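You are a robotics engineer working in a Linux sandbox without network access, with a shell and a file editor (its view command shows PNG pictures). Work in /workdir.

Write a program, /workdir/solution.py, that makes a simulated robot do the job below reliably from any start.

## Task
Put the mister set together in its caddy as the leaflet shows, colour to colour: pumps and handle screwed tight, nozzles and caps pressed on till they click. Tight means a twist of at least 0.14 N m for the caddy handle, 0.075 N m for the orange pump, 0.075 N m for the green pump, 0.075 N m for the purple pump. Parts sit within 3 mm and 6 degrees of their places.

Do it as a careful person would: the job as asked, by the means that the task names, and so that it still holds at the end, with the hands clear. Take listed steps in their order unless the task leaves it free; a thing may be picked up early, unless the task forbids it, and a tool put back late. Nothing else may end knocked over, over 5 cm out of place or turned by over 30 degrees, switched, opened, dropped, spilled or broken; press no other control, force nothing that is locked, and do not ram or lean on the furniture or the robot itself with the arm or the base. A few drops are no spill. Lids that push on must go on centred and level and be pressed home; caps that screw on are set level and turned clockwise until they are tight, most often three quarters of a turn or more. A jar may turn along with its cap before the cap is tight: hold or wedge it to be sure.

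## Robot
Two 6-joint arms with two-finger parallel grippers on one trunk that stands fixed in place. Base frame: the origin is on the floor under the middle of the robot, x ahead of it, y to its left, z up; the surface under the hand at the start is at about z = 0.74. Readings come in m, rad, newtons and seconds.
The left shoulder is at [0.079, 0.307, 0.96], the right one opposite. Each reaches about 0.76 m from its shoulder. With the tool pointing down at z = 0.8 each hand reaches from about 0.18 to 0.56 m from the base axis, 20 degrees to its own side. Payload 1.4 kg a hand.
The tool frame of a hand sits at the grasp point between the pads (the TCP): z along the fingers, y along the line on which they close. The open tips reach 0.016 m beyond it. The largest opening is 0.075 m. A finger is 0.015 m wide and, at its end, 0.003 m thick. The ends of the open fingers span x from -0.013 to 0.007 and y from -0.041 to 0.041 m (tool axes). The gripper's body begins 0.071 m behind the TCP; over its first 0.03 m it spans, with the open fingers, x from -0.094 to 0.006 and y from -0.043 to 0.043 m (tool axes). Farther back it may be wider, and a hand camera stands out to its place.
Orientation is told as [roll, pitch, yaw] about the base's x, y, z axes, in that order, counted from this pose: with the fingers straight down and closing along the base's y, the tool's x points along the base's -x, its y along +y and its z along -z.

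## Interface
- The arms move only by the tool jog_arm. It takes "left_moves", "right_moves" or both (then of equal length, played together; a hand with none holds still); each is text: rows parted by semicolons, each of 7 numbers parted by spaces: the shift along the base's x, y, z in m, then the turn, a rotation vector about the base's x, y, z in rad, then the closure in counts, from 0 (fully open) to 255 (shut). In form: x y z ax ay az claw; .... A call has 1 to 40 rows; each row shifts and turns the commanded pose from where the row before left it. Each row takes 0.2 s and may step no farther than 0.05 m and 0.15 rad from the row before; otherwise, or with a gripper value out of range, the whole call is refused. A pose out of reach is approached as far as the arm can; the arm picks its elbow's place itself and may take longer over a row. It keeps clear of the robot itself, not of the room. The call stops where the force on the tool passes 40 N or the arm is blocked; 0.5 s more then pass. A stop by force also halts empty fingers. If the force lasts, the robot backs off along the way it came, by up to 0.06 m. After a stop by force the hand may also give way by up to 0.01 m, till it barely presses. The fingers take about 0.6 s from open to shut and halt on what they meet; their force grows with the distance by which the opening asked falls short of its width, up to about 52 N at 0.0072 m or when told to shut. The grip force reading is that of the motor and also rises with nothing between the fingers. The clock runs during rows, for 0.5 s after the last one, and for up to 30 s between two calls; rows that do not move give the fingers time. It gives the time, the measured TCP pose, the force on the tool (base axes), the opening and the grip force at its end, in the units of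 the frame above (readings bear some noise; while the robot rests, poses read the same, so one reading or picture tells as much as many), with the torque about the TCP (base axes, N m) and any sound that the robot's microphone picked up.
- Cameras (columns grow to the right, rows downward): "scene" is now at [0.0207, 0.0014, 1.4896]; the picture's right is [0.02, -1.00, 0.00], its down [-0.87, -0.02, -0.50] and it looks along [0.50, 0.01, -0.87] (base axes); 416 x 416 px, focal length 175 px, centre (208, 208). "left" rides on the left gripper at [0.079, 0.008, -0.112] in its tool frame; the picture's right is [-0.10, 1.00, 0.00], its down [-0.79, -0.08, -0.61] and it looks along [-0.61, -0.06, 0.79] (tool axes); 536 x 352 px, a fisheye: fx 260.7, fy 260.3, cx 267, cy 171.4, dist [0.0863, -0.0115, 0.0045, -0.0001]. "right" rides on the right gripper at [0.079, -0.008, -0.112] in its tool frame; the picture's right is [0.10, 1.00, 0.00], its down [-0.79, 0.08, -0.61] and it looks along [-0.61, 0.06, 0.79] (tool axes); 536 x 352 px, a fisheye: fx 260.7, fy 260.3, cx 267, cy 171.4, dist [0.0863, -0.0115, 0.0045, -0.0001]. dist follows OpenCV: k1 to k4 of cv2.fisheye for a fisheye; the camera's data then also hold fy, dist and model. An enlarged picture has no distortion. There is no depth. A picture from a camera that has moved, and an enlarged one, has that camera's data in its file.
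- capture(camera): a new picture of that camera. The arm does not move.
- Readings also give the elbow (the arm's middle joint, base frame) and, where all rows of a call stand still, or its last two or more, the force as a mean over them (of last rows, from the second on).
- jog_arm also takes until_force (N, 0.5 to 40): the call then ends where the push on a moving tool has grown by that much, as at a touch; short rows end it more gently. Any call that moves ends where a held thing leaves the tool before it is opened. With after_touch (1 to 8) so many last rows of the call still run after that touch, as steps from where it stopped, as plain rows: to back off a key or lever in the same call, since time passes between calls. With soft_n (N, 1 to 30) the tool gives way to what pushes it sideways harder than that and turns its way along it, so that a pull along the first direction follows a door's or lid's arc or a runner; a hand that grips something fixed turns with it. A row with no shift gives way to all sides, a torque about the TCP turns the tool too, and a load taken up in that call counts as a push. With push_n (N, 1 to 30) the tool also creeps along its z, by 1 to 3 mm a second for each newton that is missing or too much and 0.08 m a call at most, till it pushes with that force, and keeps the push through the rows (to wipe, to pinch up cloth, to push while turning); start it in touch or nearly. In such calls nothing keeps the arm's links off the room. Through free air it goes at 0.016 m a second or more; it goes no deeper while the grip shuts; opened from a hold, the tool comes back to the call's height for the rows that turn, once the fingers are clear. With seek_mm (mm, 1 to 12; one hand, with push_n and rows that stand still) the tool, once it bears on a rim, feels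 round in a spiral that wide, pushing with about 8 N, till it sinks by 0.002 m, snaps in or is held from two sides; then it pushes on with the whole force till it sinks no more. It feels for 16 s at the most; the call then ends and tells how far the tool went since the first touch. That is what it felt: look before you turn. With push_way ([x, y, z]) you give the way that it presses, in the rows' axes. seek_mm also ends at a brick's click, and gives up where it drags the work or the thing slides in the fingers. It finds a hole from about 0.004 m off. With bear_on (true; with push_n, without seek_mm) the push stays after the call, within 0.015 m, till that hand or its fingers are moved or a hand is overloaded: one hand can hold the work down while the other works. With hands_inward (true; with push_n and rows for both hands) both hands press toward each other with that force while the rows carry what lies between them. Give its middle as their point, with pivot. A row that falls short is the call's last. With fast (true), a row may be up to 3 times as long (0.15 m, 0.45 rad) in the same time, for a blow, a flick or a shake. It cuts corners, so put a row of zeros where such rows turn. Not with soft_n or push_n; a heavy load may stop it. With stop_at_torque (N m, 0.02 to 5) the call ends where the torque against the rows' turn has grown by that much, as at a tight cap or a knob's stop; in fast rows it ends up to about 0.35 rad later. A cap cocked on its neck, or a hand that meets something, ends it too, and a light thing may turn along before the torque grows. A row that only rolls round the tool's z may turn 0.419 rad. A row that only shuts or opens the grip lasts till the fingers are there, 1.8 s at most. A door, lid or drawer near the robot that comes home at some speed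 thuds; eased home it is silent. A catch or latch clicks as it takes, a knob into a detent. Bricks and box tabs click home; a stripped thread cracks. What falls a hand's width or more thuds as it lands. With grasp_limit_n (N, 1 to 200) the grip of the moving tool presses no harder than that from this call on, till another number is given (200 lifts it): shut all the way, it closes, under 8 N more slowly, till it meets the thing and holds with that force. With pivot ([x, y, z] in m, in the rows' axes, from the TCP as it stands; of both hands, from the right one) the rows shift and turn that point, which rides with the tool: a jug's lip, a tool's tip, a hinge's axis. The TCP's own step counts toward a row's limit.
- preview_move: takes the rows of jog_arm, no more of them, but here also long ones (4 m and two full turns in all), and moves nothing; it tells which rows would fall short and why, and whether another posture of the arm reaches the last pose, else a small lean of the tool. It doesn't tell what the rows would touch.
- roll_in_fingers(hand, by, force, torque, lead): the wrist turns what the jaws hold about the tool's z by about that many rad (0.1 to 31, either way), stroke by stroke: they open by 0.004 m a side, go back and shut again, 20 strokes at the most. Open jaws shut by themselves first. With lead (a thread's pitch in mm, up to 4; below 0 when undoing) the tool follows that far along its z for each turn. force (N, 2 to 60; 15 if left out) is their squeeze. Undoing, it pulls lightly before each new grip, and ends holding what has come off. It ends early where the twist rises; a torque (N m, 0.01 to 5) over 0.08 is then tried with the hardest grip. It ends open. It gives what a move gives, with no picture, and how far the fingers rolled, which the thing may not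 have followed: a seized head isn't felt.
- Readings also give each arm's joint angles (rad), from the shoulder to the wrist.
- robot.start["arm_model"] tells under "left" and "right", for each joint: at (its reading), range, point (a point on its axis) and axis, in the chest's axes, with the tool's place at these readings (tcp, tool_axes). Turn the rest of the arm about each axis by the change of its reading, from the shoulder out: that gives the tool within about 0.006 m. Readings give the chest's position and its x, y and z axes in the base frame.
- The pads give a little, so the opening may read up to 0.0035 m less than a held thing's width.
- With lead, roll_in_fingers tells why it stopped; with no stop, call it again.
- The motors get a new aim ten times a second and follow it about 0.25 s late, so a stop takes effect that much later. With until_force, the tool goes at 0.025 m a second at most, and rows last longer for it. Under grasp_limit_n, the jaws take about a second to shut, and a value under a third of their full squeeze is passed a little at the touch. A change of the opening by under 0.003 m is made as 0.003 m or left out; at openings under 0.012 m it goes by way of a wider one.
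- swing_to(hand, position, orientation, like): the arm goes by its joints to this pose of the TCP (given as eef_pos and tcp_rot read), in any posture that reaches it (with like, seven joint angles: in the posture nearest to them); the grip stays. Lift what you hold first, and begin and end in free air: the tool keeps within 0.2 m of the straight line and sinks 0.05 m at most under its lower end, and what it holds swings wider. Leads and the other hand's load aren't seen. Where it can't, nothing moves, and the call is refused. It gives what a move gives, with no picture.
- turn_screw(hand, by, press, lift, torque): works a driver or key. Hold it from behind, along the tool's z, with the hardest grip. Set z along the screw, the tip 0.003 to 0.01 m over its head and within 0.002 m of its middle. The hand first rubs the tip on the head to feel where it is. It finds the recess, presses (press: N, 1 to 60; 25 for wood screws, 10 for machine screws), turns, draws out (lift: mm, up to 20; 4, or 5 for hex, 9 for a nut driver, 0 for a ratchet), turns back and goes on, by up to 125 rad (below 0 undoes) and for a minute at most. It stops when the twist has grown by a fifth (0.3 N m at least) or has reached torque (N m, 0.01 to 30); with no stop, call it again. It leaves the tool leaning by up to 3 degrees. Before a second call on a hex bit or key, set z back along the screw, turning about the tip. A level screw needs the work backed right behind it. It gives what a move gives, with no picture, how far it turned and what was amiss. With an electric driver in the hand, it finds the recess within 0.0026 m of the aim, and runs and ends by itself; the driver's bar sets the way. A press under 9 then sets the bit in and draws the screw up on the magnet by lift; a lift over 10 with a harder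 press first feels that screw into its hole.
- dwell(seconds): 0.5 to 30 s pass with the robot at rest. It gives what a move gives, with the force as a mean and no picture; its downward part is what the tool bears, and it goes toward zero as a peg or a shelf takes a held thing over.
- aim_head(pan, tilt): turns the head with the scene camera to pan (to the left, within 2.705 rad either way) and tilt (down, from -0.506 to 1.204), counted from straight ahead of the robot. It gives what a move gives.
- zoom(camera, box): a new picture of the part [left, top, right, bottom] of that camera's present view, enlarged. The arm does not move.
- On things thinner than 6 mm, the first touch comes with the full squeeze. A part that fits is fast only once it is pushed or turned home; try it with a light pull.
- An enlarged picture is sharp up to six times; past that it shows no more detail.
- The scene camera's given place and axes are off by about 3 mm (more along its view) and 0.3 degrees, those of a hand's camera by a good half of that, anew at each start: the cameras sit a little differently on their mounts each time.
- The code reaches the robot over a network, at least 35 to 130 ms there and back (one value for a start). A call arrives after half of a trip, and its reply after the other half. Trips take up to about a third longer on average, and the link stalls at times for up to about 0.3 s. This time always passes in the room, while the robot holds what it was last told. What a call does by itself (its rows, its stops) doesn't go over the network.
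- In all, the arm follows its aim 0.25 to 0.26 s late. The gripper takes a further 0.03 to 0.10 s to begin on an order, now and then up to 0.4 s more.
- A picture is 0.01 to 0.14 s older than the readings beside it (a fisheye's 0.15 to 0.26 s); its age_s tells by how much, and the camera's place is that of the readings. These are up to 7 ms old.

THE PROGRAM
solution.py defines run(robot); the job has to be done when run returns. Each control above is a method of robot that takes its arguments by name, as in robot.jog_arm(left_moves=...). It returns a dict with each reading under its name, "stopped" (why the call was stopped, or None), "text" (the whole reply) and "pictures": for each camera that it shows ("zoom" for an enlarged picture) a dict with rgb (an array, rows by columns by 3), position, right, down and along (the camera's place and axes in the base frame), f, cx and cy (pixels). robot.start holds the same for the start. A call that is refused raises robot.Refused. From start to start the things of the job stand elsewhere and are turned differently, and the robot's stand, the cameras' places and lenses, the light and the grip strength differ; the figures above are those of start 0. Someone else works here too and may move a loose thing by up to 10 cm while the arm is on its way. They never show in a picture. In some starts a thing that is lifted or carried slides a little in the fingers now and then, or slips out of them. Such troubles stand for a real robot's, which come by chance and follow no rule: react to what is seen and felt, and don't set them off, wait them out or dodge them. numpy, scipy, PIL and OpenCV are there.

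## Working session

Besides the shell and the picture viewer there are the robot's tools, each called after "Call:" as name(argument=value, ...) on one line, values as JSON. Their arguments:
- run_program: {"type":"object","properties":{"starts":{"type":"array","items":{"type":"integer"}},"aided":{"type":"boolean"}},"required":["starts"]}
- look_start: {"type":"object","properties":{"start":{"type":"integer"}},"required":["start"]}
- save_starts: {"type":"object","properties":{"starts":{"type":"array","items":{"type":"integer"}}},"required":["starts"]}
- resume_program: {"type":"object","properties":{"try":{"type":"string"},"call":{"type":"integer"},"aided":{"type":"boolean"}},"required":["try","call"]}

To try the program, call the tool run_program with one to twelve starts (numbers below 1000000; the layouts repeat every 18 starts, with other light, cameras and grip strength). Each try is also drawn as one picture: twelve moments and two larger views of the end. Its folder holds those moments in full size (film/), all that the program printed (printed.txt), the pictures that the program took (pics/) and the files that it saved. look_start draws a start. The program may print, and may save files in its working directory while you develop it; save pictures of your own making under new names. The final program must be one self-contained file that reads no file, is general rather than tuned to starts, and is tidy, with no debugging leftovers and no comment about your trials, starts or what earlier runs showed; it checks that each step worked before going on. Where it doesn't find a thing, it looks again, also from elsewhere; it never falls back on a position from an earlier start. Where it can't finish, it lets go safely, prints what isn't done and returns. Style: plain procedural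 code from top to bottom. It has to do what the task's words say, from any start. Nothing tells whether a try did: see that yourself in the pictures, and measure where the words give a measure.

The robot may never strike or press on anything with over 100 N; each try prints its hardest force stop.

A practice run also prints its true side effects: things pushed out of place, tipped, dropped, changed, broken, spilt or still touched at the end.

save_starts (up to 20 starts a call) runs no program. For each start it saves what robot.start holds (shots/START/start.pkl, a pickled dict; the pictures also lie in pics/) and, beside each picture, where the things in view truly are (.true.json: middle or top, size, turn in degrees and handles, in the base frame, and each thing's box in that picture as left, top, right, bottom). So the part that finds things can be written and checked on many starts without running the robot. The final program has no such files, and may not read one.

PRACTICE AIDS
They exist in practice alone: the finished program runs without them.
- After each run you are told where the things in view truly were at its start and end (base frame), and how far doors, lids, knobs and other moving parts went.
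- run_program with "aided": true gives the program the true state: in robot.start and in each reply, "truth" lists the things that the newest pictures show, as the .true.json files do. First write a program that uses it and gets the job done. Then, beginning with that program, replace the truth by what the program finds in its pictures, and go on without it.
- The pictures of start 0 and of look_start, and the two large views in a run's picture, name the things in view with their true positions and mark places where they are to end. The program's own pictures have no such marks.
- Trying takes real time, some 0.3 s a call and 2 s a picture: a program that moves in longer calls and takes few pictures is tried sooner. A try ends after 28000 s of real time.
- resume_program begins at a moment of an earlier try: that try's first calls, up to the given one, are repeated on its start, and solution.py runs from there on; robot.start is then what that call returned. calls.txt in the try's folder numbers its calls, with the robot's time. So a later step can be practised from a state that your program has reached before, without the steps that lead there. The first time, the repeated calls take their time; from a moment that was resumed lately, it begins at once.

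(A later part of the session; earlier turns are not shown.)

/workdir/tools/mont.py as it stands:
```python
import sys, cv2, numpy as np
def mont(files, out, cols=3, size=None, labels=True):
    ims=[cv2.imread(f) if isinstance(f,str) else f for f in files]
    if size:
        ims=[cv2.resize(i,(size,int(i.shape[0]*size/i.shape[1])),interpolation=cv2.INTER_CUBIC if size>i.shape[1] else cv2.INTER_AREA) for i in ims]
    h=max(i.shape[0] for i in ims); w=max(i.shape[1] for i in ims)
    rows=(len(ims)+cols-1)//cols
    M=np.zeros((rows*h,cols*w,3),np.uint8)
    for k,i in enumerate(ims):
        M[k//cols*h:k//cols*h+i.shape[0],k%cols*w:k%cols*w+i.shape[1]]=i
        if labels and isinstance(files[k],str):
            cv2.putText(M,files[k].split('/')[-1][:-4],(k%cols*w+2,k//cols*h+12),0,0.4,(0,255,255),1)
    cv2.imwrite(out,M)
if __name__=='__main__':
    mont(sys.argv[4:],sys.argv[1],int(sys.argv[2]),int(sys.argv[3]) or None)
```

View /workdir/tmp/a.png

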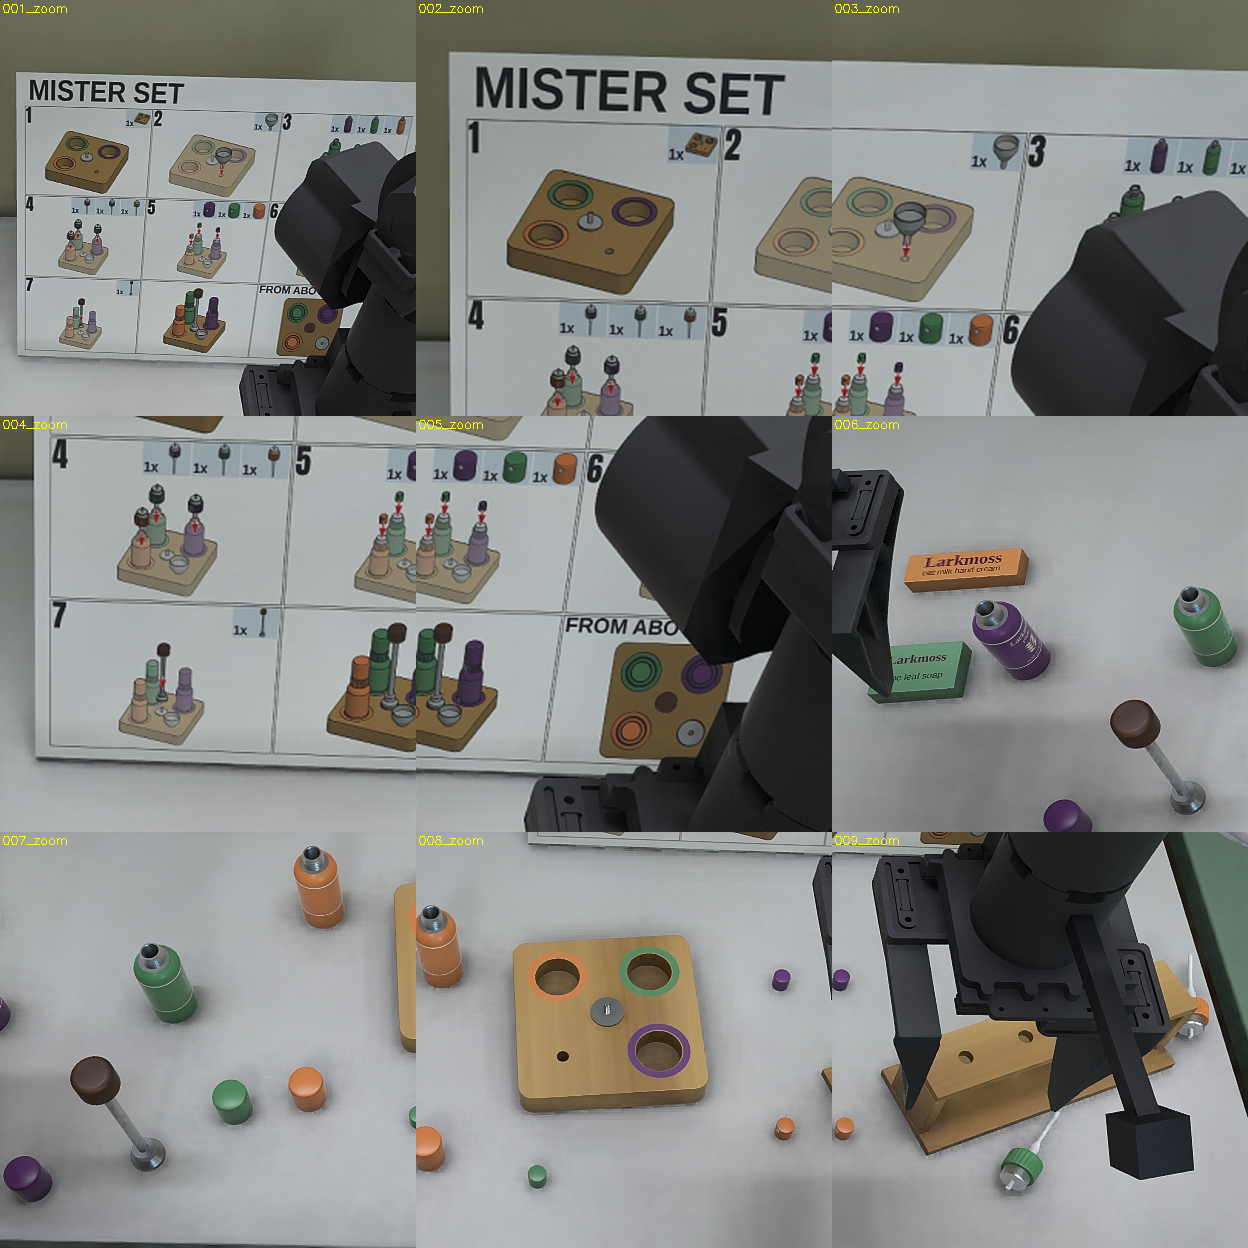

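View /workdir/tmp/b.png

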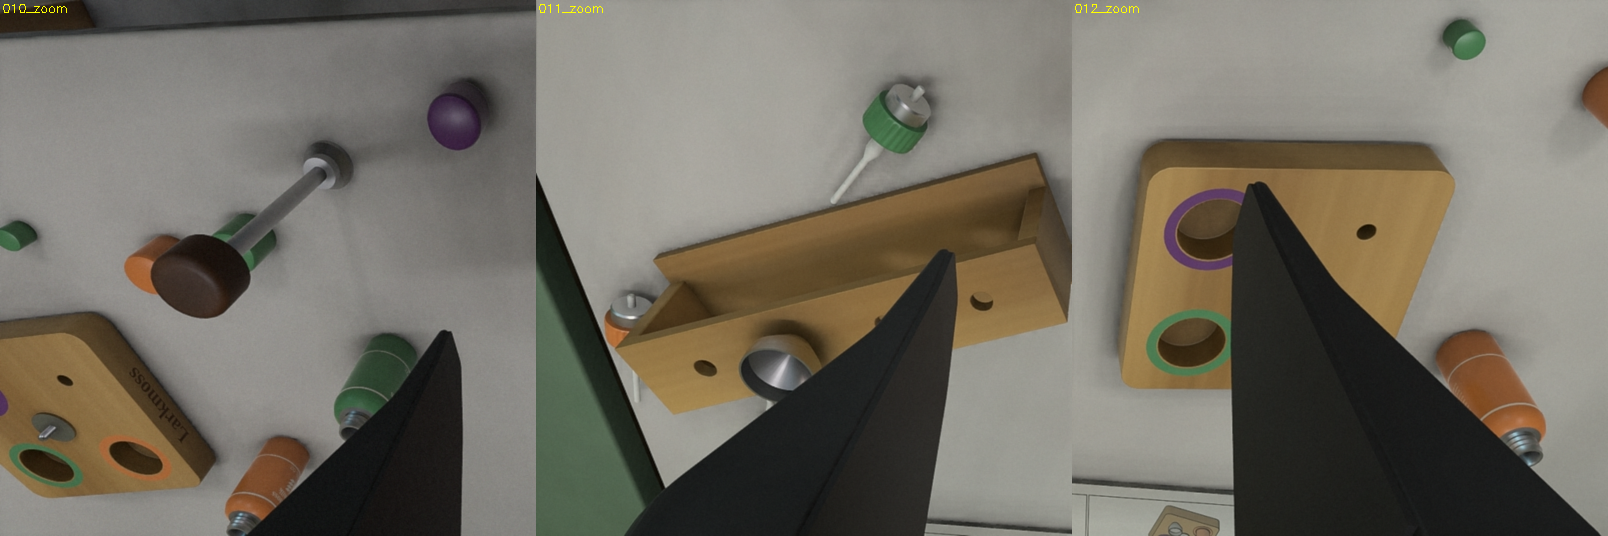

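```bash
cd /workdir; cat > tools/lay.py <<'EOF'
import json, glob, pickle, numpy as np
def truth(s):
    d={}
    for f in glob.glob(f'/workdir/shots/{s}/pics/*.true.json'):
        for t in json.load(open(f))['things']:
            d[t['name']]=t
    return d
if __name__=='__main__':
    import collections
    allt=[truth(s) for s in range(18)]
    names=sorted(set(n for d in allt for n in d))
    print(names)
    for n in names:
        print(n, set(tuple(d[n]['size']) for d in allt if n in d))
        print('   ', ' | '.join('%d:%.0f,%.0f,%.0f y%.0f t%d'%(s,*(np.array(d[n]['centre'])*1000),d[n]['yaw'],d[n]['tilt']) if ('pump' in n or 'caddy' in n or 'funnel' in n) else '%.0f,%.0f%s'%(*(np.array(d[n]['centre'][:2])*1000), '' if d[n]['tilt']==0 else ' t%d'%d[n]['tilt']) for s,d in enumerate(allt) if n in d))
EOF
python3 tools/lay.py; python3 -c "
import pickle
s=pickle.load(open('shots/0/start.pkl','rb'))
print(s.keys()); print(s['arm_model'])
for i in range(18):
    s=pickle.load(open(f'shots/{i}/start.pkl','rb')); print(i,s['left_eef_pos'],s['right_eef_pos'],s['chest position'],s['head pan, tilt'],s['pictures']['scene']['position'],s['pictures']['scene']['f'],s['pictures']['left']['f'])
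"
```

```text
['bamboo caddy', 'caddy handle', 'green bottle', 'green cap', 'green nozzle', 'green pump', 'long blue tile', 'mister leaflet', 'orange bottle', 'orange cap', 'orange nozzle', 'orange pump', 'pink mailer right inner wall', 'pump holder', 'purple bottle', 'purple cap', 'purple nozzle', 'purple pump', 'refill funnel', 'soap box']
bamboo caddy {(0.152, 0.152, 0.041)}
    0:485,-8,760 y-175 t0 | 1:504,-34,760 y28 t0 | 2:412,240,760 y-41 t0 | 3:487,127,760 y5 t0 | 4:526,-60,760 y-67 t0 | 5:507,-102,760 y144 t0 | 6:497,-70,760 y-87 t0 | 7:538,56,760 y10 t0 | 8:525,25,760 y-90 t0 | 9:478,82,760 y-100 t0 | 10:365,88,760 y-10 t0 | 11:463,229,760 y88 t0 | 12:465,110,760 y-88 t0 | 13:421,117,760 y-164 t0 | 14:470,62,760 y-8 t0 | 15:543,-9,760 y15 t0 | 16:532,126,760 y-94 t0 | 17:340,116,760 y-165 t0
caddy handle {(0.028, 0.028, 0.144)}
    0:313,251,812 y-164 t0 | 1:543,338,812 y155 t0 | 2:91,492,812 y-148 t0 | 3:440,383,812 y-163 t0 | 4:459,253,812 y-148 t0 | 5:511,208,812 y151 t0 | 6:561,307,812 y169 t0 | 7:575,426,812 y175 t0 | 8:431,342,812 y-158 t0 | 9:256,407,812 y-143 t0 | 10:445,435,812 y-143 t0 | 11:536,481,812 y-143 t0 | 12:575,304,812 y-144 t0 | 13:354,487,812 y162 t0 | 14:535,284,812 y147 t0 | 15:426,344,812 y177 t0 | 16:656,382,812 y143 t0 | 17:388,422,812 y168 t0
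green bottle {(0.036, 0.036, 0.084)}
    446,251 | 659,290 | 332,360 | 328,414 | 419,150 | 463,58 | 535,78 | 357,322 | 497,251 | 307,146 | 617,442 | 390,458 | 473,259 | 531,493 | 607,230 | 621,269 | 669,17 | 328,515
green cap {(0.027, 0.027, 0.029)}
    353,189 | 437,307 | 377,440 | 601,278 | 528,276 | 689,92 | 377,131 | 383,43 | 456,174 | 358,-100 | 584,79 | 624,128 | 494,-37 | 376,337 | 343,91 | 339,-51 | 402,91 | 471,248
green nozzle {(0.014, 0.014, 0.014)}
    346,44 | 433,-201 | 302,299 | 433,-26 | 518,-445 | 719,-462 | 370,-75 | 461,-159 | 406,-124 | 356,-226 | 417,-212 | 490,59 | 439,-144 | 286,-40 | 312,-132 | 413,-162
green pump {(0.027, 0.027, 0.087)}
    0:373,-296,752 y-130 t87 | 1:725,-350,752 y128 t87 | 2:433,22,753 y-105 t90 | 3:591,-96,752 y-112 t87 | 4:352,-174,753 y15 t90 | 5:371,-270,753 y-162 t90 | 6:484,-407,753 y20 t90 | 7:440,-242,752 y-39 t87 | 8:648,-14,753 y-147 t90 | 9:421,-342,753 y107 t90 | 10:609,-166,753 y-94 t90 | 11:464,-38,753 y-69 t90 | 12:448,-343,753 y-1 t90 | 13:383,-205,753 y143 t90 | 14:397,-218,753 y-72 t90 | 15:333,-171,753 y27 t90 | 16:435,-249,753 y176 t90
long blue tile {(0.073, 0.023, 0.008)}
    521,-642 | 471,-642
mister leaflet {(0.42, 0.193, 0.265)}
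    552,515
orange bottle {(0.036, 0.036, 0.084)}
    542,135 | 417,130 | 327,467 | 364,498 | 601,308 | 423,172 | 638,21 | 369,199 | 492,398 | 442,268 | 363,342 | 339,263 | 406,298 | 454,347 | 507,195 | 341,370 | 540,-51 | 679,471
orange cap {(0.027, 0.027, 0.029)}
    365,131 | 537,282 | 247,357 | 386,326 | 346,129 | 723,221 | 358,200 | 475,487 | 368,250 | 646,238 | 375,229 | 641,300 | 342,267 | 357,248 | 295,184 | 289,-71 | 651,76 | 542,153
orange nozzle {(0.014, 0.014, 0.014)}
    391,-151 | 503,-54 | 636,-159 | 369,-436 | 422,-260 | 380,-330 | 429,-284 | 402,-4 | 267,-151 | 366,-101 | 365,6 | 391,-112 | 414,-232 | 608,-405 | 638,-179 | 504,-137 | 379,-17
orange pump {(0.027, 0.027, 0.087)}
    0:520,-453,753 y-14 t90 | 1:383,-207,753 y-95 t90 | 2:467,93,753 y-159 t90 | 3:395,-269,753 y145 t90 | 4:430,-285,753 y147 t90 | 5:698,-148,753 y-151 t90 | 6:451,-255,753 y67 t90 | 7:644,-141,753 y-58 t90 | 8:442,-110,753 y-124 t90 | 9:265,-321,753 y-112 t90 | 11:496,-247,753 y147 t90 | 12:447,-166,755 y12 t93 | 13:603,-214,753 y173 t90 | 14:341,-349,753 y86 t90 | 16:499,-386,753 y116 t90 | 17:436,35,753 y153 t90
dict_keys(['stopped', 'text', 't', 'left_eef_pos', 'left_tcp_rot', 'left_ft_force', 'left_moment', 'left_gripper_width', 'left_grip_force', 'left_joint angles', 'left_elbow', 'right_eef_pos', 'right_tcp_rot', 'right_ft_force', 'right_moment', 'right_gripper_width', 'right_grip_force', 'right_joint angles', 'right_elbow', 'chest position', 'chest axes', 'head pan, tilt', 'pictures', 'arm_model'])
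{'left': {'at': [-0.36931, 0.10716, 0.0, 1.77884, 1.25768, 1.58022, -0.36687], 'range': [[-2.58309, 3.01942], [-1.53589, 2.05949], [0.0, 0.0], [0.03491, 3.05433], [-1.53589, 1.53589], [0.03491, 3.10669], [-2.05949, 2.05949]], 'point': [[0.06, 0.3, -0.0409], [0.0787, 0.3072, 0.0], [0.0787, 0.3072, 0.0], [0.105, 0.3174, 0.2625], [0.3396, 0.4082, 0.2436], [0.3762, 0.4224, 0.1695], [0.3392, 0.4084, 0.1343]], 'axis': [[0.0, 0.0, -1.0], [-0.3609, 0.9326, 0.0], [0.0, 0.0, 0.0], [-0.3609, 0.9326, 0.0], [-0.3609, 0.9326, 0.0], [0.9326, 0.3609, -0.002], [0.0053, -0.008, 1.0]], 'slides': [False, False, False, False, False, False, False], 'tcp': [0.2945, 0.4094, 0.0035], 'tool_axes': [[-1.0, -0.0024, 0.0053], [-0.0024, 1.0, 0.008], [-0.0053, 0.008, -1.0]]}, 'right': {'at': [0.43546, 0.09564, 0.0, 1.58109, 1.46067, 1.56277, 0.43179], 'range': [[-2.58309, 3.01942], [-1.53589, 2.05949], [0.0, 0.0], [0.03491, 3.05433], [-1.53589, 1.53589], [0.03491, 3.10669], [-2.05949, 2.05949]], 'point': [[0.06, -0.3, -0.0409], [0.0781, -0.2915, 0.0], [0.0781, -0.2915, 0.0], [0.101, -0.2809, 0.2628], [0.3277, -0.1755, 0.2965], [0.3638, -0.1587, 0.2227], [0.328, -0.175, 0.1872]], 'axis': [[0.0, 0.0, 1.0], [-0.4218, 0.9067, 0.0], [0.0, 0.0, 0.0], [-0.4218, 0.9067, 0.0], [-0.4218, 0.9067, 0.0], [-0.9067, -0.4218, -0.0041], [0.0003, 0.0089, -1.0]], 'slides': [False, False, False, False, False, False, False], 'tcp': [0.284, -0.174, 0.0562], 'tool_axes': [[-1.0, -0.0036, -0.0004], [-0.0036, 1.0, 0.0089], [0.0003, 0.0089, -1.0]]}}
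0 [0.2949, 0.4092, 0.9635] [0.2839, -0.1742, 1.0162] [0.0002, 0.0001, 0.9599] [0.023, 1.045] [2.0700e-02 1.4000e-03 1.4896e+00] 174.8 260.7
1 [0.2969, 0.4017, 0.9628] [0.2107, -0.5074, 1.0071] [0.0, 0.0, 0.9599] [-0.045, 0.826] [ 0.0333 -0.0036  1.5058] 194.3 260.7
2 [0.3183, 0.3138, 0.9635] [0.3003, -0.3947, 0.9868] [-0.0002, 0.0, 0.96] [0.531, 0.937] [0.0173 0.0372 1.4972] 165.1 260.7
3 [0.2683, 0.4575, 0.9631] [0.303, -0.1365, 0.9654] [0.0, -0.0001, 0.9599] [0.283, 1.114] [0.0137 0.0174 1.4853] 170.6 260.7
4 [0.3003, 0.3968, 0.9618] [0.3058, -0.2479, 0.9911] [-0.0, -0.0, 0.9602] [-0.031, 1.154] [ 0.0133 -0.0019  1.4829] 165.4 260.7
5 [0.3, 0.402, 0.9956] [0.2899, -0.2661, 0.9646] [-0.0001, 0.0001, 0.9599] [-0.25, 1.072] [ 0.0171 -0.0161  1.488 ] 183.1 260.7
6 [0.2976, 0.4077, 0.9621] [0.3612, -0.2589, 0.9646] [-0.0001, 0.0001, 0.9601] [-0.066, 0.965] [ 0.0256 -0.0048  1.4953] 201.2 260.7
7 [0.276, 0.4437, 0.9633] [0.3505, -0.1798, 0.9658] [-0.0002, 0.0, 0.9601] [0.127, 1.049] [0.0199 0.0085 1.4894] 201.9 260.7
8 [0.2654, 0.4576, 0.9614] [0.3112, -0.1209, 0.9643] [0.0, 0.0001, 0.9599] [0.134, 0.962] [0.0253 0.0097 1.4955] 160.6 260.7
9 [0.2916, 0.4211, 0.9624] [0.2841, -0.1749, 0.9964] [0.0001, -0.0, 0.96] [0.168, 1.004] [0.0225 0.0116 1.4926] 158.8 260.7
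10 [0.2425, 0.4864, 0.9934] [0.3174, -0.104, 0.9656] [0.0001, 0.0001, 0.96] [0.192, 1.007] [0.0219 0.0132 1.4923] 165.1 260.7
11 [0.3207, 0.2326, 0.9644] [0.2865, -0.4231, 0.9624] [-0.0001, -0.0, 0.9599] [0.23, 0.929] [0.0261 0.0168 1.4979] 195.1 260.7
12 [0.3028, 0.1436, 1.0026] [0.3413, -0.1965, 0.9655] [0.0001, -0.0001, 0.96] [-0.04, 1.086] [ 0.018  -0.0025  1.487 ] 198.9 260.7
13 [0.2598, 0.4674, 0.9975] [0.2675, -0.4587, 0.9639] [0.0, -0.0, 0.9599] [0.265, 1.18] [0.0094 0.015  1.4813] 214.3 260.7
14 [0.2789, 0.4362, 0.9635] [0.3315, -0.2136, 0.9656] [0.0001, -0.0, 0.9601] [-0.091, 1.073] [ 0.0186 -0.0059  1.4878] 182.4 260.7
15 [0.2861, 0.4269, 0.9959] [0.3184, -0.2327, 0.9873] [-0.0, 0.0, 0.9598] [-0.014, 0.885] [ 3.0300e-02 -1.0000e-03  1.5012e+00] 166.2 260.7
16 [0.3097, 0.1255, 0.9654] [0.2501, -0.4762, 0.9917] [0.0001, -0.0001, 0.96] [0.115, 0.956] [0.0258 0.0083 1.4959] 160.6 260.7
17 [0.2783, 0.1826, 1.006] [0.3155, -0.1049, 0.966] [0.0001, 0.0002, 0.96] [0.368, 1.063] [0.0153 0.0237 1.4886] 166.1 260.7Traceback (most recent call last):
  File "/workdir/tools/lay.py", line 14, in <module>
    print(n, set(tuple(d[n]['size']) for d in allt if n in d))
             ~~~^^^^^^^^^^^^^^^^^^^^^^^^^^^^^^^^^^^^^^^^^^^^^
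  File "/workdir/tools/lay.py", line 14, in <genexpr>
    print(n, set(tuple(d[n]['size']) for d in allt if n in d))
                       ~~~~^^^^^^^^
KeyError: 'size'
```

```bash
cd /workdir; python3 -c "
import sys; sys.path.insert(0,'tools')
from mont import mont
import pickle,cv2
ims=[]
for i in range(18):
    s=pickle.load(open(f'shots/{i}/start.pkl','rb')); im=s['pictures']['scene']['rgb'][90:280,30:390,::-1].copy(); im=cv2.resize(im,None,fx=1.45,fy=1.45,interpolation=cv2.INTER_CUBIC); cv2.putText(im,str(i),(5,20),0,0.7,(0,255,255),2); ims.append(im)
mont(ims,'tmp/a.png',3)
"
```

```text
(no output)
```

View /workdir/tmp/a.png

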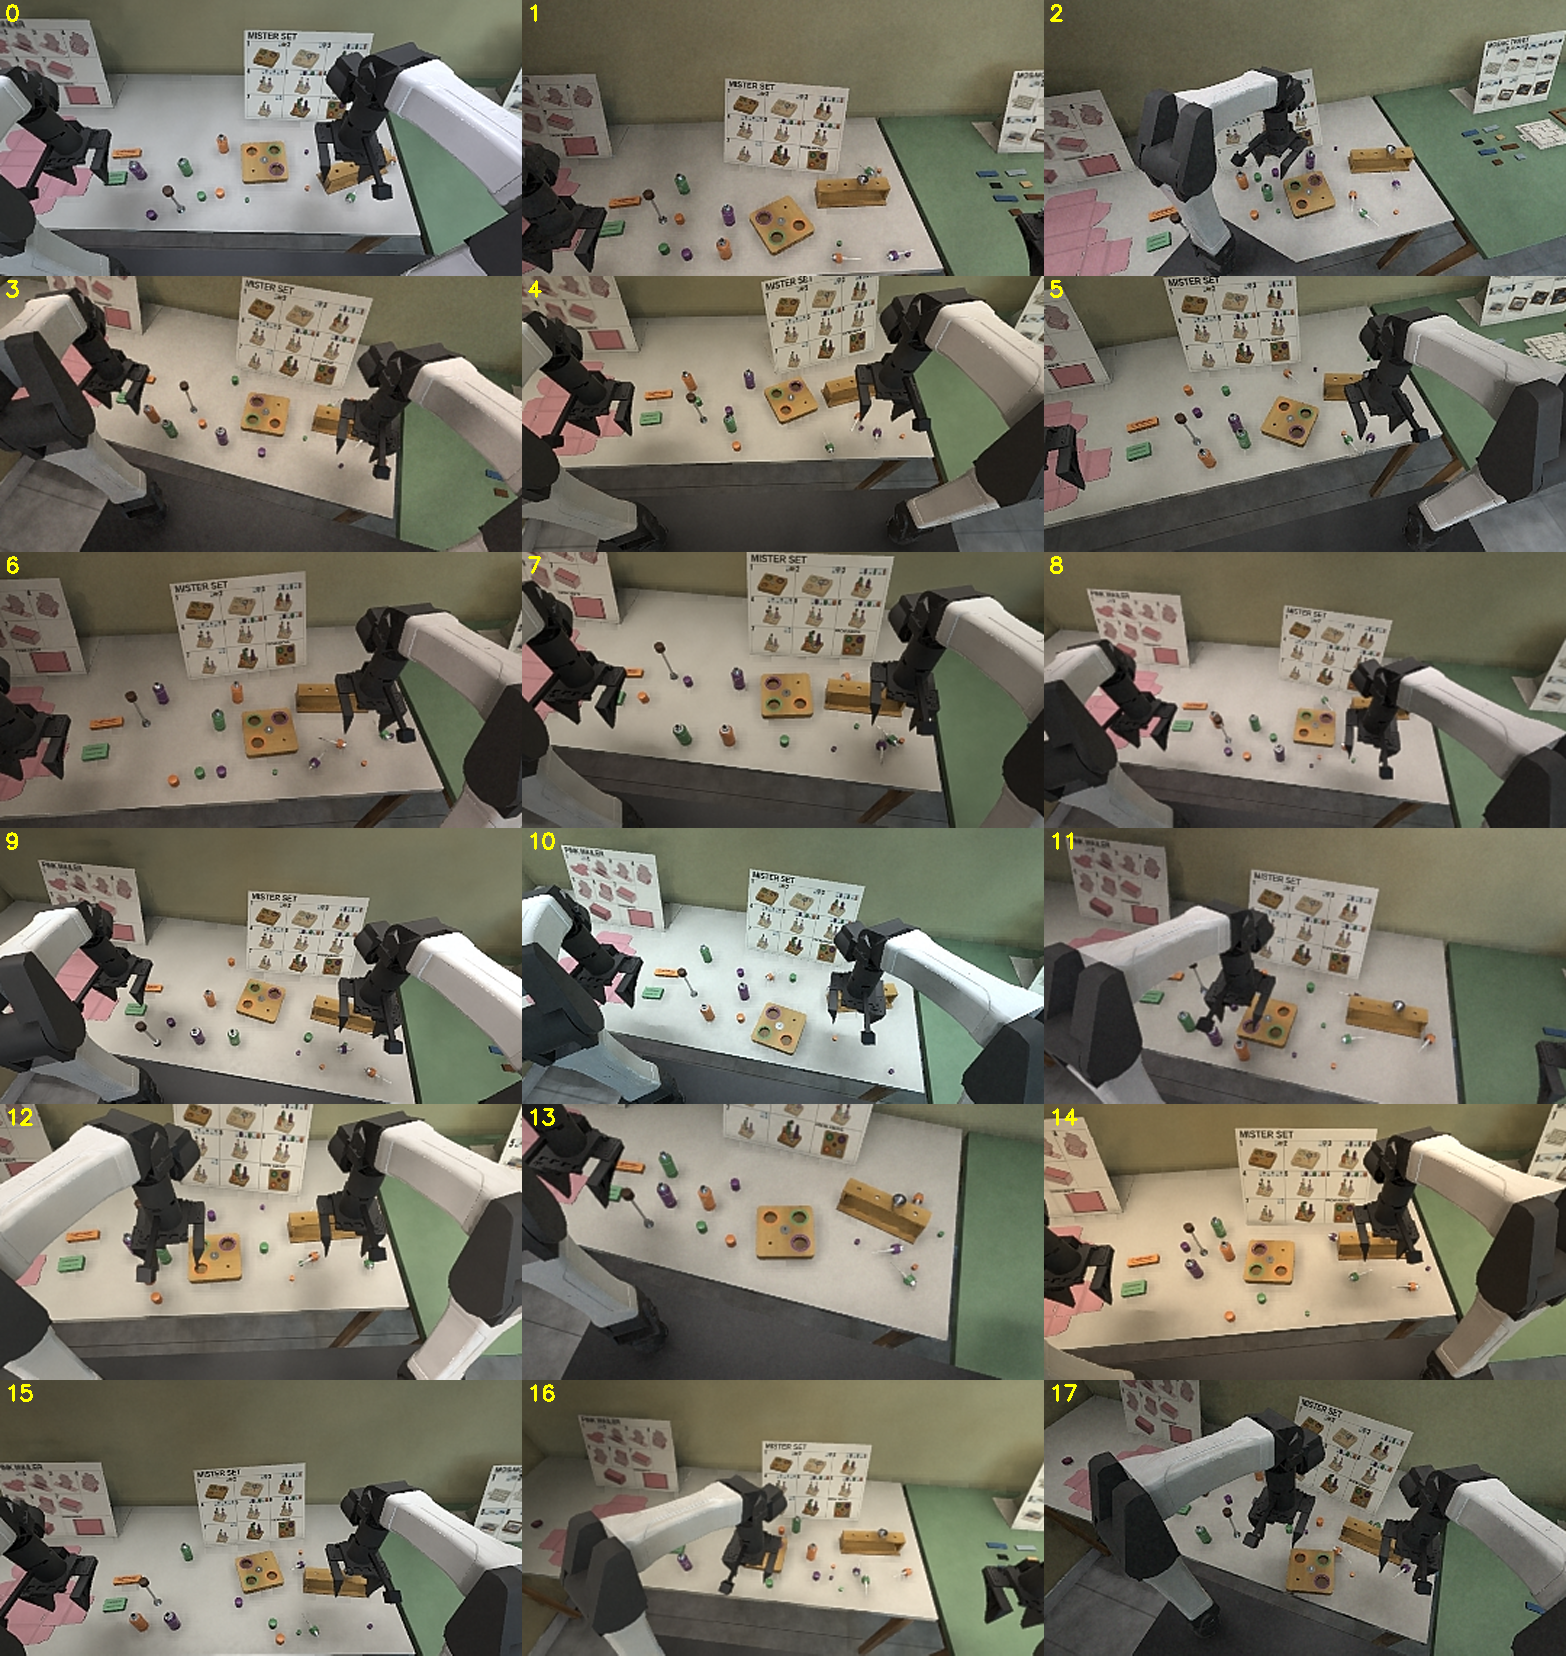

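```bash
cd /workdir; cat > tools/lay.py <<'EOF'
import json, glob, pickle, numpy as np
def truth(s):
    d={}
    for f in glob.glob(f'/workdir/shots/{s}/pics/*.true.json'):
        for t in json.load(open(f))['things']:
            d[t['name']]=t
    return d
if __name__=='__main__':
    allt=[truth(s) for s in range(18)]
    for n in ['pump holder','pink mailer right inner wall']:
        print([ (s,d[n]) for s,d in enumerate(allt) if n in d][:2])
    for n in ['purple bottle', 'purple cap', 'purple nozzle', 'purple pump', 'refill funnel']:
        print(n)
        print('   ', ' | '.join('%d:%.0f,%.0f,%.0f y%.0f t%d'%(s,*(np.array(d[n]['centre'])*1000),d[n]['yaw'],d[n]['tilt']) if ('pump' in n or 'caddy' in n or 'funnel' in n) else '%.0f,%.0f%s'%(*(np.array(d[n]['centre'][:2])*1000), '' if d[n]['tilt']==0 else ' t%d'%d[n]['tilt']) for s,d in enumerate(allt) if n in d))
EOF
python3 tools/lay.py; which gcc g++ cc clang; python3 -c "import mujoco" ; python3 -c "import torch"; python3 -c "import matplotlib"; python3 -c "import sklearn"; python3 --version
```

```text
[(3, {'name': 'pump holder', 'centre': [0.515, -0.154, 0.775], 'size': [0.23, 0.08, 0.07], 'yaw': -88.0, 'tilt': 0, 'foot_top_z': [0.74, 0.81], 'box': [-25, 184, 63, 237]}), (7, {'name': 'pump holder', 'centre': [0.551, -0.178, 0.775], 'size': [0.23, 0.08, 0.07], 'yaw': -90.0, 'tilt': 0, 'foot_top_z': [0.74, 0.81], 'box': [-9, 207, 81, 263]})]
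[(1, {'name': 'pink mailer right inner wall', 'centre': [0.505, 0.606, 0.741], 'handles': [[0.505, 0.582, 0.741]], 'moves': 'turns', 'axis': [-1.0, 0.0, 0.0], 'pivot': [0.505, 0.637, 0.741], 'now': 0.0, 'shut_open': [90.0, 0.0], 'box': [374, 152, 412, 197]})]
purple bottle
    431,403 | 528,127 | 532,301 | 349,238 | 604,89 | 525,73 | 650,264 | 565,208 | 385,134 | 291,266 | 471,243 | 364,359 | 508,351 | 433,456 | 453,295 | 343,266 | 439,409 | 510,390
purple cap
    288,333 | 416,239 | 430,395 | 338,100 | 485,161 | 617,196 | 377,72 | 553,369 | 377,321 | 334,384 | 570,287 | 491,354 | 624,126 | 534,295 | 553,342 | 415,61 | 451,-74 | 518,528
purple nozzle
    534,-159 | 389,-391 | 662,251 | 367,-157 | 405,-300 | 716,-245 | 465,-437 | 380,-96 | 366,21 | 300,-72 | 289,-281 | 373,122 | 448,-75 | 402,-442 | 329,-364 | 454,-128 | 486,186
purple pump
    0:563,-380,753 y-179 t90 | 1:388,-365,755 y81 t93 | 2:627,-7,753 y34 t90 | 3:467,-205,761 y74 t90 | 4:363,-342,753 y161 t90 | 5:365,-323,753 y138 t90 | 6:401,-203,753 y-47 t90 | 7:383,-224,753 y89 t90 | 8:577,-133,753 y77 t90 | 9:338,-236,753 y-81 t90 | 10:576,-84,752 y38 t87 | 12:603,-182,761 y-109 t90 | 13:441,-157,752 y-154 t87 | 14:538,-173,753 y-122 t90 | 15:562,-153,753 y30 t90 | 16:507,-226,753 y-19 t90 | 17:444,-167,753 y-123 t90
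refill funnel
    0:461,-332,813 y-158 t0 | 1:605,-296,813 y180 t0 | 2:691,51,813 y-147 t0 | 3:516,-180,813 y-178 t0 | 4:570,-323,813 y-165 t0 | 5:571,-382,813 y164 t0 | 6:603,-309,813 y176 t0 | 7:551,-204,813 y180 t0 | 8:645,-251,813 y-172 t0 | 9:459,-250,813 y173 t0 | 10:540,-201,813 y-164 t0 | 11:555,-146,813 y180 t0 | 12:563,-258,813 y-177 t0 | 13:543,-146,813 y166 t0 | 14:494,-305,813 y176 t0 | 15:482,-311,813 y174 t0 | 16:620,-305,813 y-176 t0 | 17:522,-79,813 y172 t0
Python 3.13.15which: no gcc in (/usr/local/sbin:/usr/local/bin:/usr/sbin:/usr/bin:/sbin:/bin)
which: no g++ in (/usr/local/sbin:/usr/local/bin:/usr/sbin:/usr/bin:/sbin:/bin)
which: no cc in (/usr/local/sbin:/usr/local/bin:/usr/sbin:/usr/bin:/sbin:/bin)
which: no clang in (/usr/local/sbin:/usr/local/bin:/usr/sbin:/usr/bin:/sbin:/bin)
Traceback (most recent call last):
  File "<string>", line 1, in <module>
    import torch
ModuleNotFoundError: No module named 'torch'
Traceback (most recent call last):
  File "<string>", line 1, in <module>
    import matplotlib
ModuleNotFoundError: No module named 'matplotlib'
Traceback (most recent call last):
  File "<string>", line 1, in <module>
    import sklearn
ModuleNotFoundError: No module named 'sklearn'
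```

```bash
cd /workdir; mkdir -p src
cat > src/kin.py <<'EOF'
import numpy as np
from scipy.spatial.transform import Rotation as Rot
DOWN = np.diag([-1.0, 1.0, -1.0])
def rotvec(v):
    return Rot.from_rotvec(v).as_matrix()
def logrot(R):
    return Rot.from_matrix(R).as_rotvec()
def pose_of(r, hand):
    return np.array(r[hand + '_eef_pos']), Rot.from_euler('xyz', r[hand + '_tcp_rot']).as_matrix() @ DOWN
def rodr(a, t):
    K = np.array([[0, -a[2], a[1]], [a[2], 0, -a[0]], [-a[1], a[0], 0]])
    return np.eye(3) + np.sin(t) * K + (1 - np.cos(t)) * K @ K
J6 = [0, 1, 3, 4, 5, 6]
def arm_of(start, hand):
    m = start['arm_model'][hand]
    c = np.array(start['chest position'])
    ax = np.array(m['axis'])[J6]
    ax /= np.linalg.norm(ax, axis=1)[:, None]
    return dict(at=np.array(m['at'])[J6], rng=np.array(m['range'])[J6], pt=np.array(m['point'])[J6] + c, ax=ax,
                tcp=np.array(m['tcp']) + c, R=Rot.from_matrix(np.array(m['tool_axes']).T).as_matrix())
def fk(a, q):
    R = np.eye(3); t = np.zeros(3); P = []; A = []
    for i in range(6):
        P.append(R @ a['pt'][i] + t); A.append(R @ a['ax'][i])
        Ri = rodr(a['ax'][i], q[i] - a['at'][i])
        t = t + R @ (a['pt'][i] - Ri @ a['pt'][i]); R = R @ Ri
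    return R @ a['tcp'] + t, R @ a['R'], np.array(P), np.array(A)
def jac(p, P, A):
    return np.vstack([np.cross(A, p - P).T, A.T])
def ik(a, p, R, q0, it=60):
    q = np.array(q0, float)
    for _ in range(it):
        p1, R1, P, A = fk(a, q)
        e = np.r_[p - p1, 0.2 * logrot(R @ R1.T)]
        if np.abs(e).max() < 1e-5: break
        J = jac(p1, P, A); J[3:] *= 0.2
        dq = np.linalg.solve(J.T @ J + 1e-5 * np.eye(6), J.T @ e)
        q = np.clip(q + dq * min(1, 0.4 / np.abs(dq).max()), a['rng'][:, 0], a['rng'][:, 1])
    return q, np.linalg.norm(e)
def tool_rot(yaw, tilt=0.0):
    return rotvec([0, 0, yaw]) @ rotvec([0, -tilt, 0]) @ DOWN
EOF
cat > solution.py <<'EOF'
import os, sys, time, pickle
import numpy as np
print(os.getcwd(), os.path.exists('/workdir/src/kin.py'), os.listdir('.'))
EOF
cat src/kin.py >> solution.py; cat >> solution.py <<'EOF'
def rows(dp, dr, claw, n):
    return ';'.join(['%.5f %.5f %.5f %.5f %.5f %.5f %d' % (*(np.array(dp) / n), *(np.array(dr) / n), claw)] * n)
def run(robot):
    s = robot.start
    log = []
    cmd = {h: pose_of(s, h) for h in ('left', 'right')}
    def go(h, p, R, claw=0, n=None):
        p = np.array(p, float)
        dp = p - cmd[h][0]; dr = logrot(R @ cmd[h][1].T)
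        n = n or int(max(np.linalg.norm(dp) / 0.04, np.linalg.norm(dr) / 0.14)) + 1
        r = robot.jog_arm(**{h + '_moves': rows(dp, dr, claw, n)})
        cmd[h] = (p, R)
        pm, Rm = pose_of(r, h)
        print(h, 't', r['t'], 'cmd', p.round(4), 'err mm', ((pm - p) * 1000).round(1), 'deg', np.degrees(logrot(Rm @ R.T)).round(2), 'F', r[h + '_ft_force'], r[h + '_moment'], r['stopped'])
        log.append((h, p, R, {k: v for k, v in r.items() if k != 'pictures'}))
        return r
    go('right', [0.25, -0.5, 1.0], tool_rot(-0.8))
    go('left', [0.25, 0.5, 1.0], tool_rot(0.8))
    for b in ([195,110,285,178],[235,115,280,160],[235,135,280,180],[195,130,240,175],[240,170,310,240]):
        robot.zoom(camera="scene", box=b)
    R = tool_rot(0.5)
    p = np.array([0.38, -0.12, 0.93])
    go('right', p, R)
    for k in range(2): go('right', p, R)
    for ax in range(3):
        for sg in (1, -1):
            for k in range(8):
                p = p + sg * 0.0015 * np.eye(3)[ax]
                go('right', p, R)
    pickle.dump(log, open('log.pkl', 'wb'))
EOF
```

```text
(no output)
```

Call:
run_program(starts=[0])

```text
start 0: the program ran to its end; ended at 47 s after 58 calls; force stops 0; side effects: none; picture: runs/003_start0/film.png
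truly, at the start (base frame, m): bamboo caddy middle [0.485, -0.008, 0.76], turned -175.0 degrees; orange bottle middle [0.542, 0.135, 0.782], turned 167.0 degrees; green bottle middle [0.446, 0.251, 0.782], turned 158.0 degrees; purple bottle middle [0.431, 0.403, 0.782], turned -9.0 degrees; refill funnel middle [0.461, -0.332, 0.813], turned -158.0 degrees; caddy handle middle [0.313, 0.251, 0.812], turned -164.0 degrees; orange pump middle [0.52, -0.453, 0.753], turned -14.0 degrees; orange nozzle middle [0.391, -0.151, 0.747], turned -151.0 degrees; orange cap middle [0.365, 0.131, 0.754], turned -11.0 degrees; green pump middle [0.373, -0.296, 0.752], turned -130.0 degrees; green nozzle middle [0.346, 0.044, 0.747], turned 33.0 degrees; green cap middle [0.353, 0.189, 0.754], turned -174.0 degrees; purple pump middle [0.563, -0.38, 0.753], turned -179.0 degrees; purple nozzle middle [0.534, -0.159, 0.747], turned 21.0 degrees; purple cap middle [0.288, 0.333, 0.754], turned 92.0 degrees; soap box middle [0.415, 0.485, 0.748], turned -84.0 degrees
truly, at the end (base frame, m): bamboo caddy middle [0.485, -0.008, 0.76], turned -175.0 degrees; orange bottle middle [0.542, 0.135, 0.782], turned 167.0 degrees; green bottle middle [0.446, 0.251, 0.782], turned 158.0 degrees; purple bottle middle [0.431, 0.403, 0.782], turned -9.0 degrees; refill funnel middle [0.461, -0.332, 0.813], turned -158.0 degrees; caddy handle middle [0.313, 0.251, 0.812], turned -164.0 degrees; orange pump middle [0.52, -0.453, 0.753], turned -14.0 degrees; orange nozzle middle [0.391, -0.151, 0.747], turned -151.0 degrees; orange cap middle [0.365, 0.131, 0.754], turned -11.0 degrees; green pump middle [0.373, -0.296, 0.752], turned -130.0 degrees; green nozzle middle [0.346, 0.044, 0.747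], turned 33.0 degrees; green cap middle [0.353, 0.189, 0.754], turned -174.0 degrees; purple pump middle [0.563, -0.38, 0.753], turned -179.0 degrees; purple nozzle middle [0.534, -0.159, 0.747], turned 21.0 degrees; purple cap middle [0.288, 0.333, 0.754], turned 92.0 degrees; pump holder middle [0.451, -0.307, 0.775], turned -68.0 degrees
.93 ] err mm [-0.4  2.7 -0.7] deg [ 0.15  0.21 -0.29] F [2.2, 1.4, 0.9] [0.01, -0.01, 0.0] None
right t 33.4 cmd [ 0.38   -0.1185  0.93  ] err mm [-1.7  1.8 -2.4] deg [-0.07  0.61 -0.29] F [1.8, 1.3, 0.6] [0.02, 0.01, -0.06] None
right t 34.2 cmd [ 0.38 -0.12  0.93] err mm [-2.2  1.5 -3.6] deg [-0.13  0.71 -0.29] F [2.7, 1.8, 1.1] [0.02, 0.03, -0.01] None
right t 35.1 cmd [ 0.38   -0.12    0.9315] err mm [-2.4  1.3 -5. ] deg [-0.23  0.79 -0.23] F [1.2, 0.8, -0.2] [0.01, 0.02, -0.01] None
right t 35.9 cmd [ 0.38  -0.12   0.933] err mm [-2.3  1.  -6.4] deg [-0.29  0.89 -0.23] F [-2.7, -1.5, -1.3] [0.0, -0.02, -0.08] None
right t 36.7 cmd [ 0.38   -0.12    0.9345] err mm [-1.9  1.1 -6.2] deg [-0.23  0.79 -0.23] F [-0.7, -0.1, -1.2] [0.01, -0.05, -0.05] None
right t 37.5 cmd [ 0.38  -0.12   0.936] err mm [-2.2  0.7 -7.5] deg [-0.29  0.89 -0.23] F [-0.3, -0.2, -0.9] [0.07, 0.03, -0.01] None
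right t 38.3 cmd [ 0.38   -0.12    0.9375] err mm [-2.2  0.7 -8.1] deg [-0.29  0.89 -0.23] F [-1.1, -1.3, -1.3] [0.0, -0.02, 0.0] None
right t 39.0 cmd [ 0.38  -0.12   0.939] err mm [-2.8  0.6 -8.2] deg [-0.26  0.96 -0.12] F [-1.7, -0.9, -1.6] [0.04, -0.04, -0.03] None
right t 39.9 cmd [ 0.38   -0.12    0.9405] err mm [-2.3  0.6 -7.6] deg [-0.24  0.91 -0.23] F [-1.8, -0.4, -1.4] [0.06, -0.05, -0.01] None
right t 40.6 cmd [ 0.38  -0.12   0.942] err mm [-2.5  0.4 -7.5] deg [-0.26  0.97 -0.23] F [-3.3, -0.6, -2.1] [0.03, -0.02, -0.01] None
right t 41.4 cmd [ 0.38   -0.12    0.9405] err mm [-2.1  0.9 -5.7] deg [-0.18  0.81 -0.23] F [0.5, 0.1, -1.5] [-0.01, 0.02, 0.0] None
right t 42.2 cmd [ 0.38  -0.12   0.939] err mm [-1.8  0.9 -4.4] deg [-0.18  0.81 -0.23] F [-0.1, -1.5, -0.7] [0.02, 0.05, 0.0] None
right t 43.0 cmd [ 0.38   -0.12    0.9375] err mm [-1.4  1.  -3. ] deg [-0.15  0.64 -0.23] F [1.7, 0.8, 0.3] [0.01, 0.02, -0.03] None
right t 43.8 cmd [ 0.38  -0.12   0.936] err mm [-1.   1.4 -1.7] deg [-0.1   0.54 -0.23] F [1.3, 0.7, 0.4] [0.01, 0.02, 0.0] None
right t 44.5 cmd [ 0.38   -0.12    0.9345] err mm [-1.1  1.5 -1.4] deg [-0.04  0.43 -0.23] F [2.8, 1.0, 0.4] [0.03, 0.08, -0.02] None
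right t 45.3 cmd [ 0.38  -0.12   0.933] err mm [-1.3  1.2 -1.5] deg [-0.1   0.54 -0.23] F [3.1, 2.6, 0.3] [0.03, 0.03, 0.01] None
right t 46.3 cmd [ 0.38   -0.12    0.9315] err mm [-1.   1.3 -1.9] deg [-0.1   0.54 -0.23] F [2.1, 2.5, 0.0] [-0.01, 0.08, -0.02] None
right t 47.0 cmd [ 0.38 -0.12  0.93] err mm [-1.3  0.9 -2. ] deg [-0.1   0.54 -0.23] F [2.0, 0.7, 0.9] [-0.03, -0.01, -0.03] None
```

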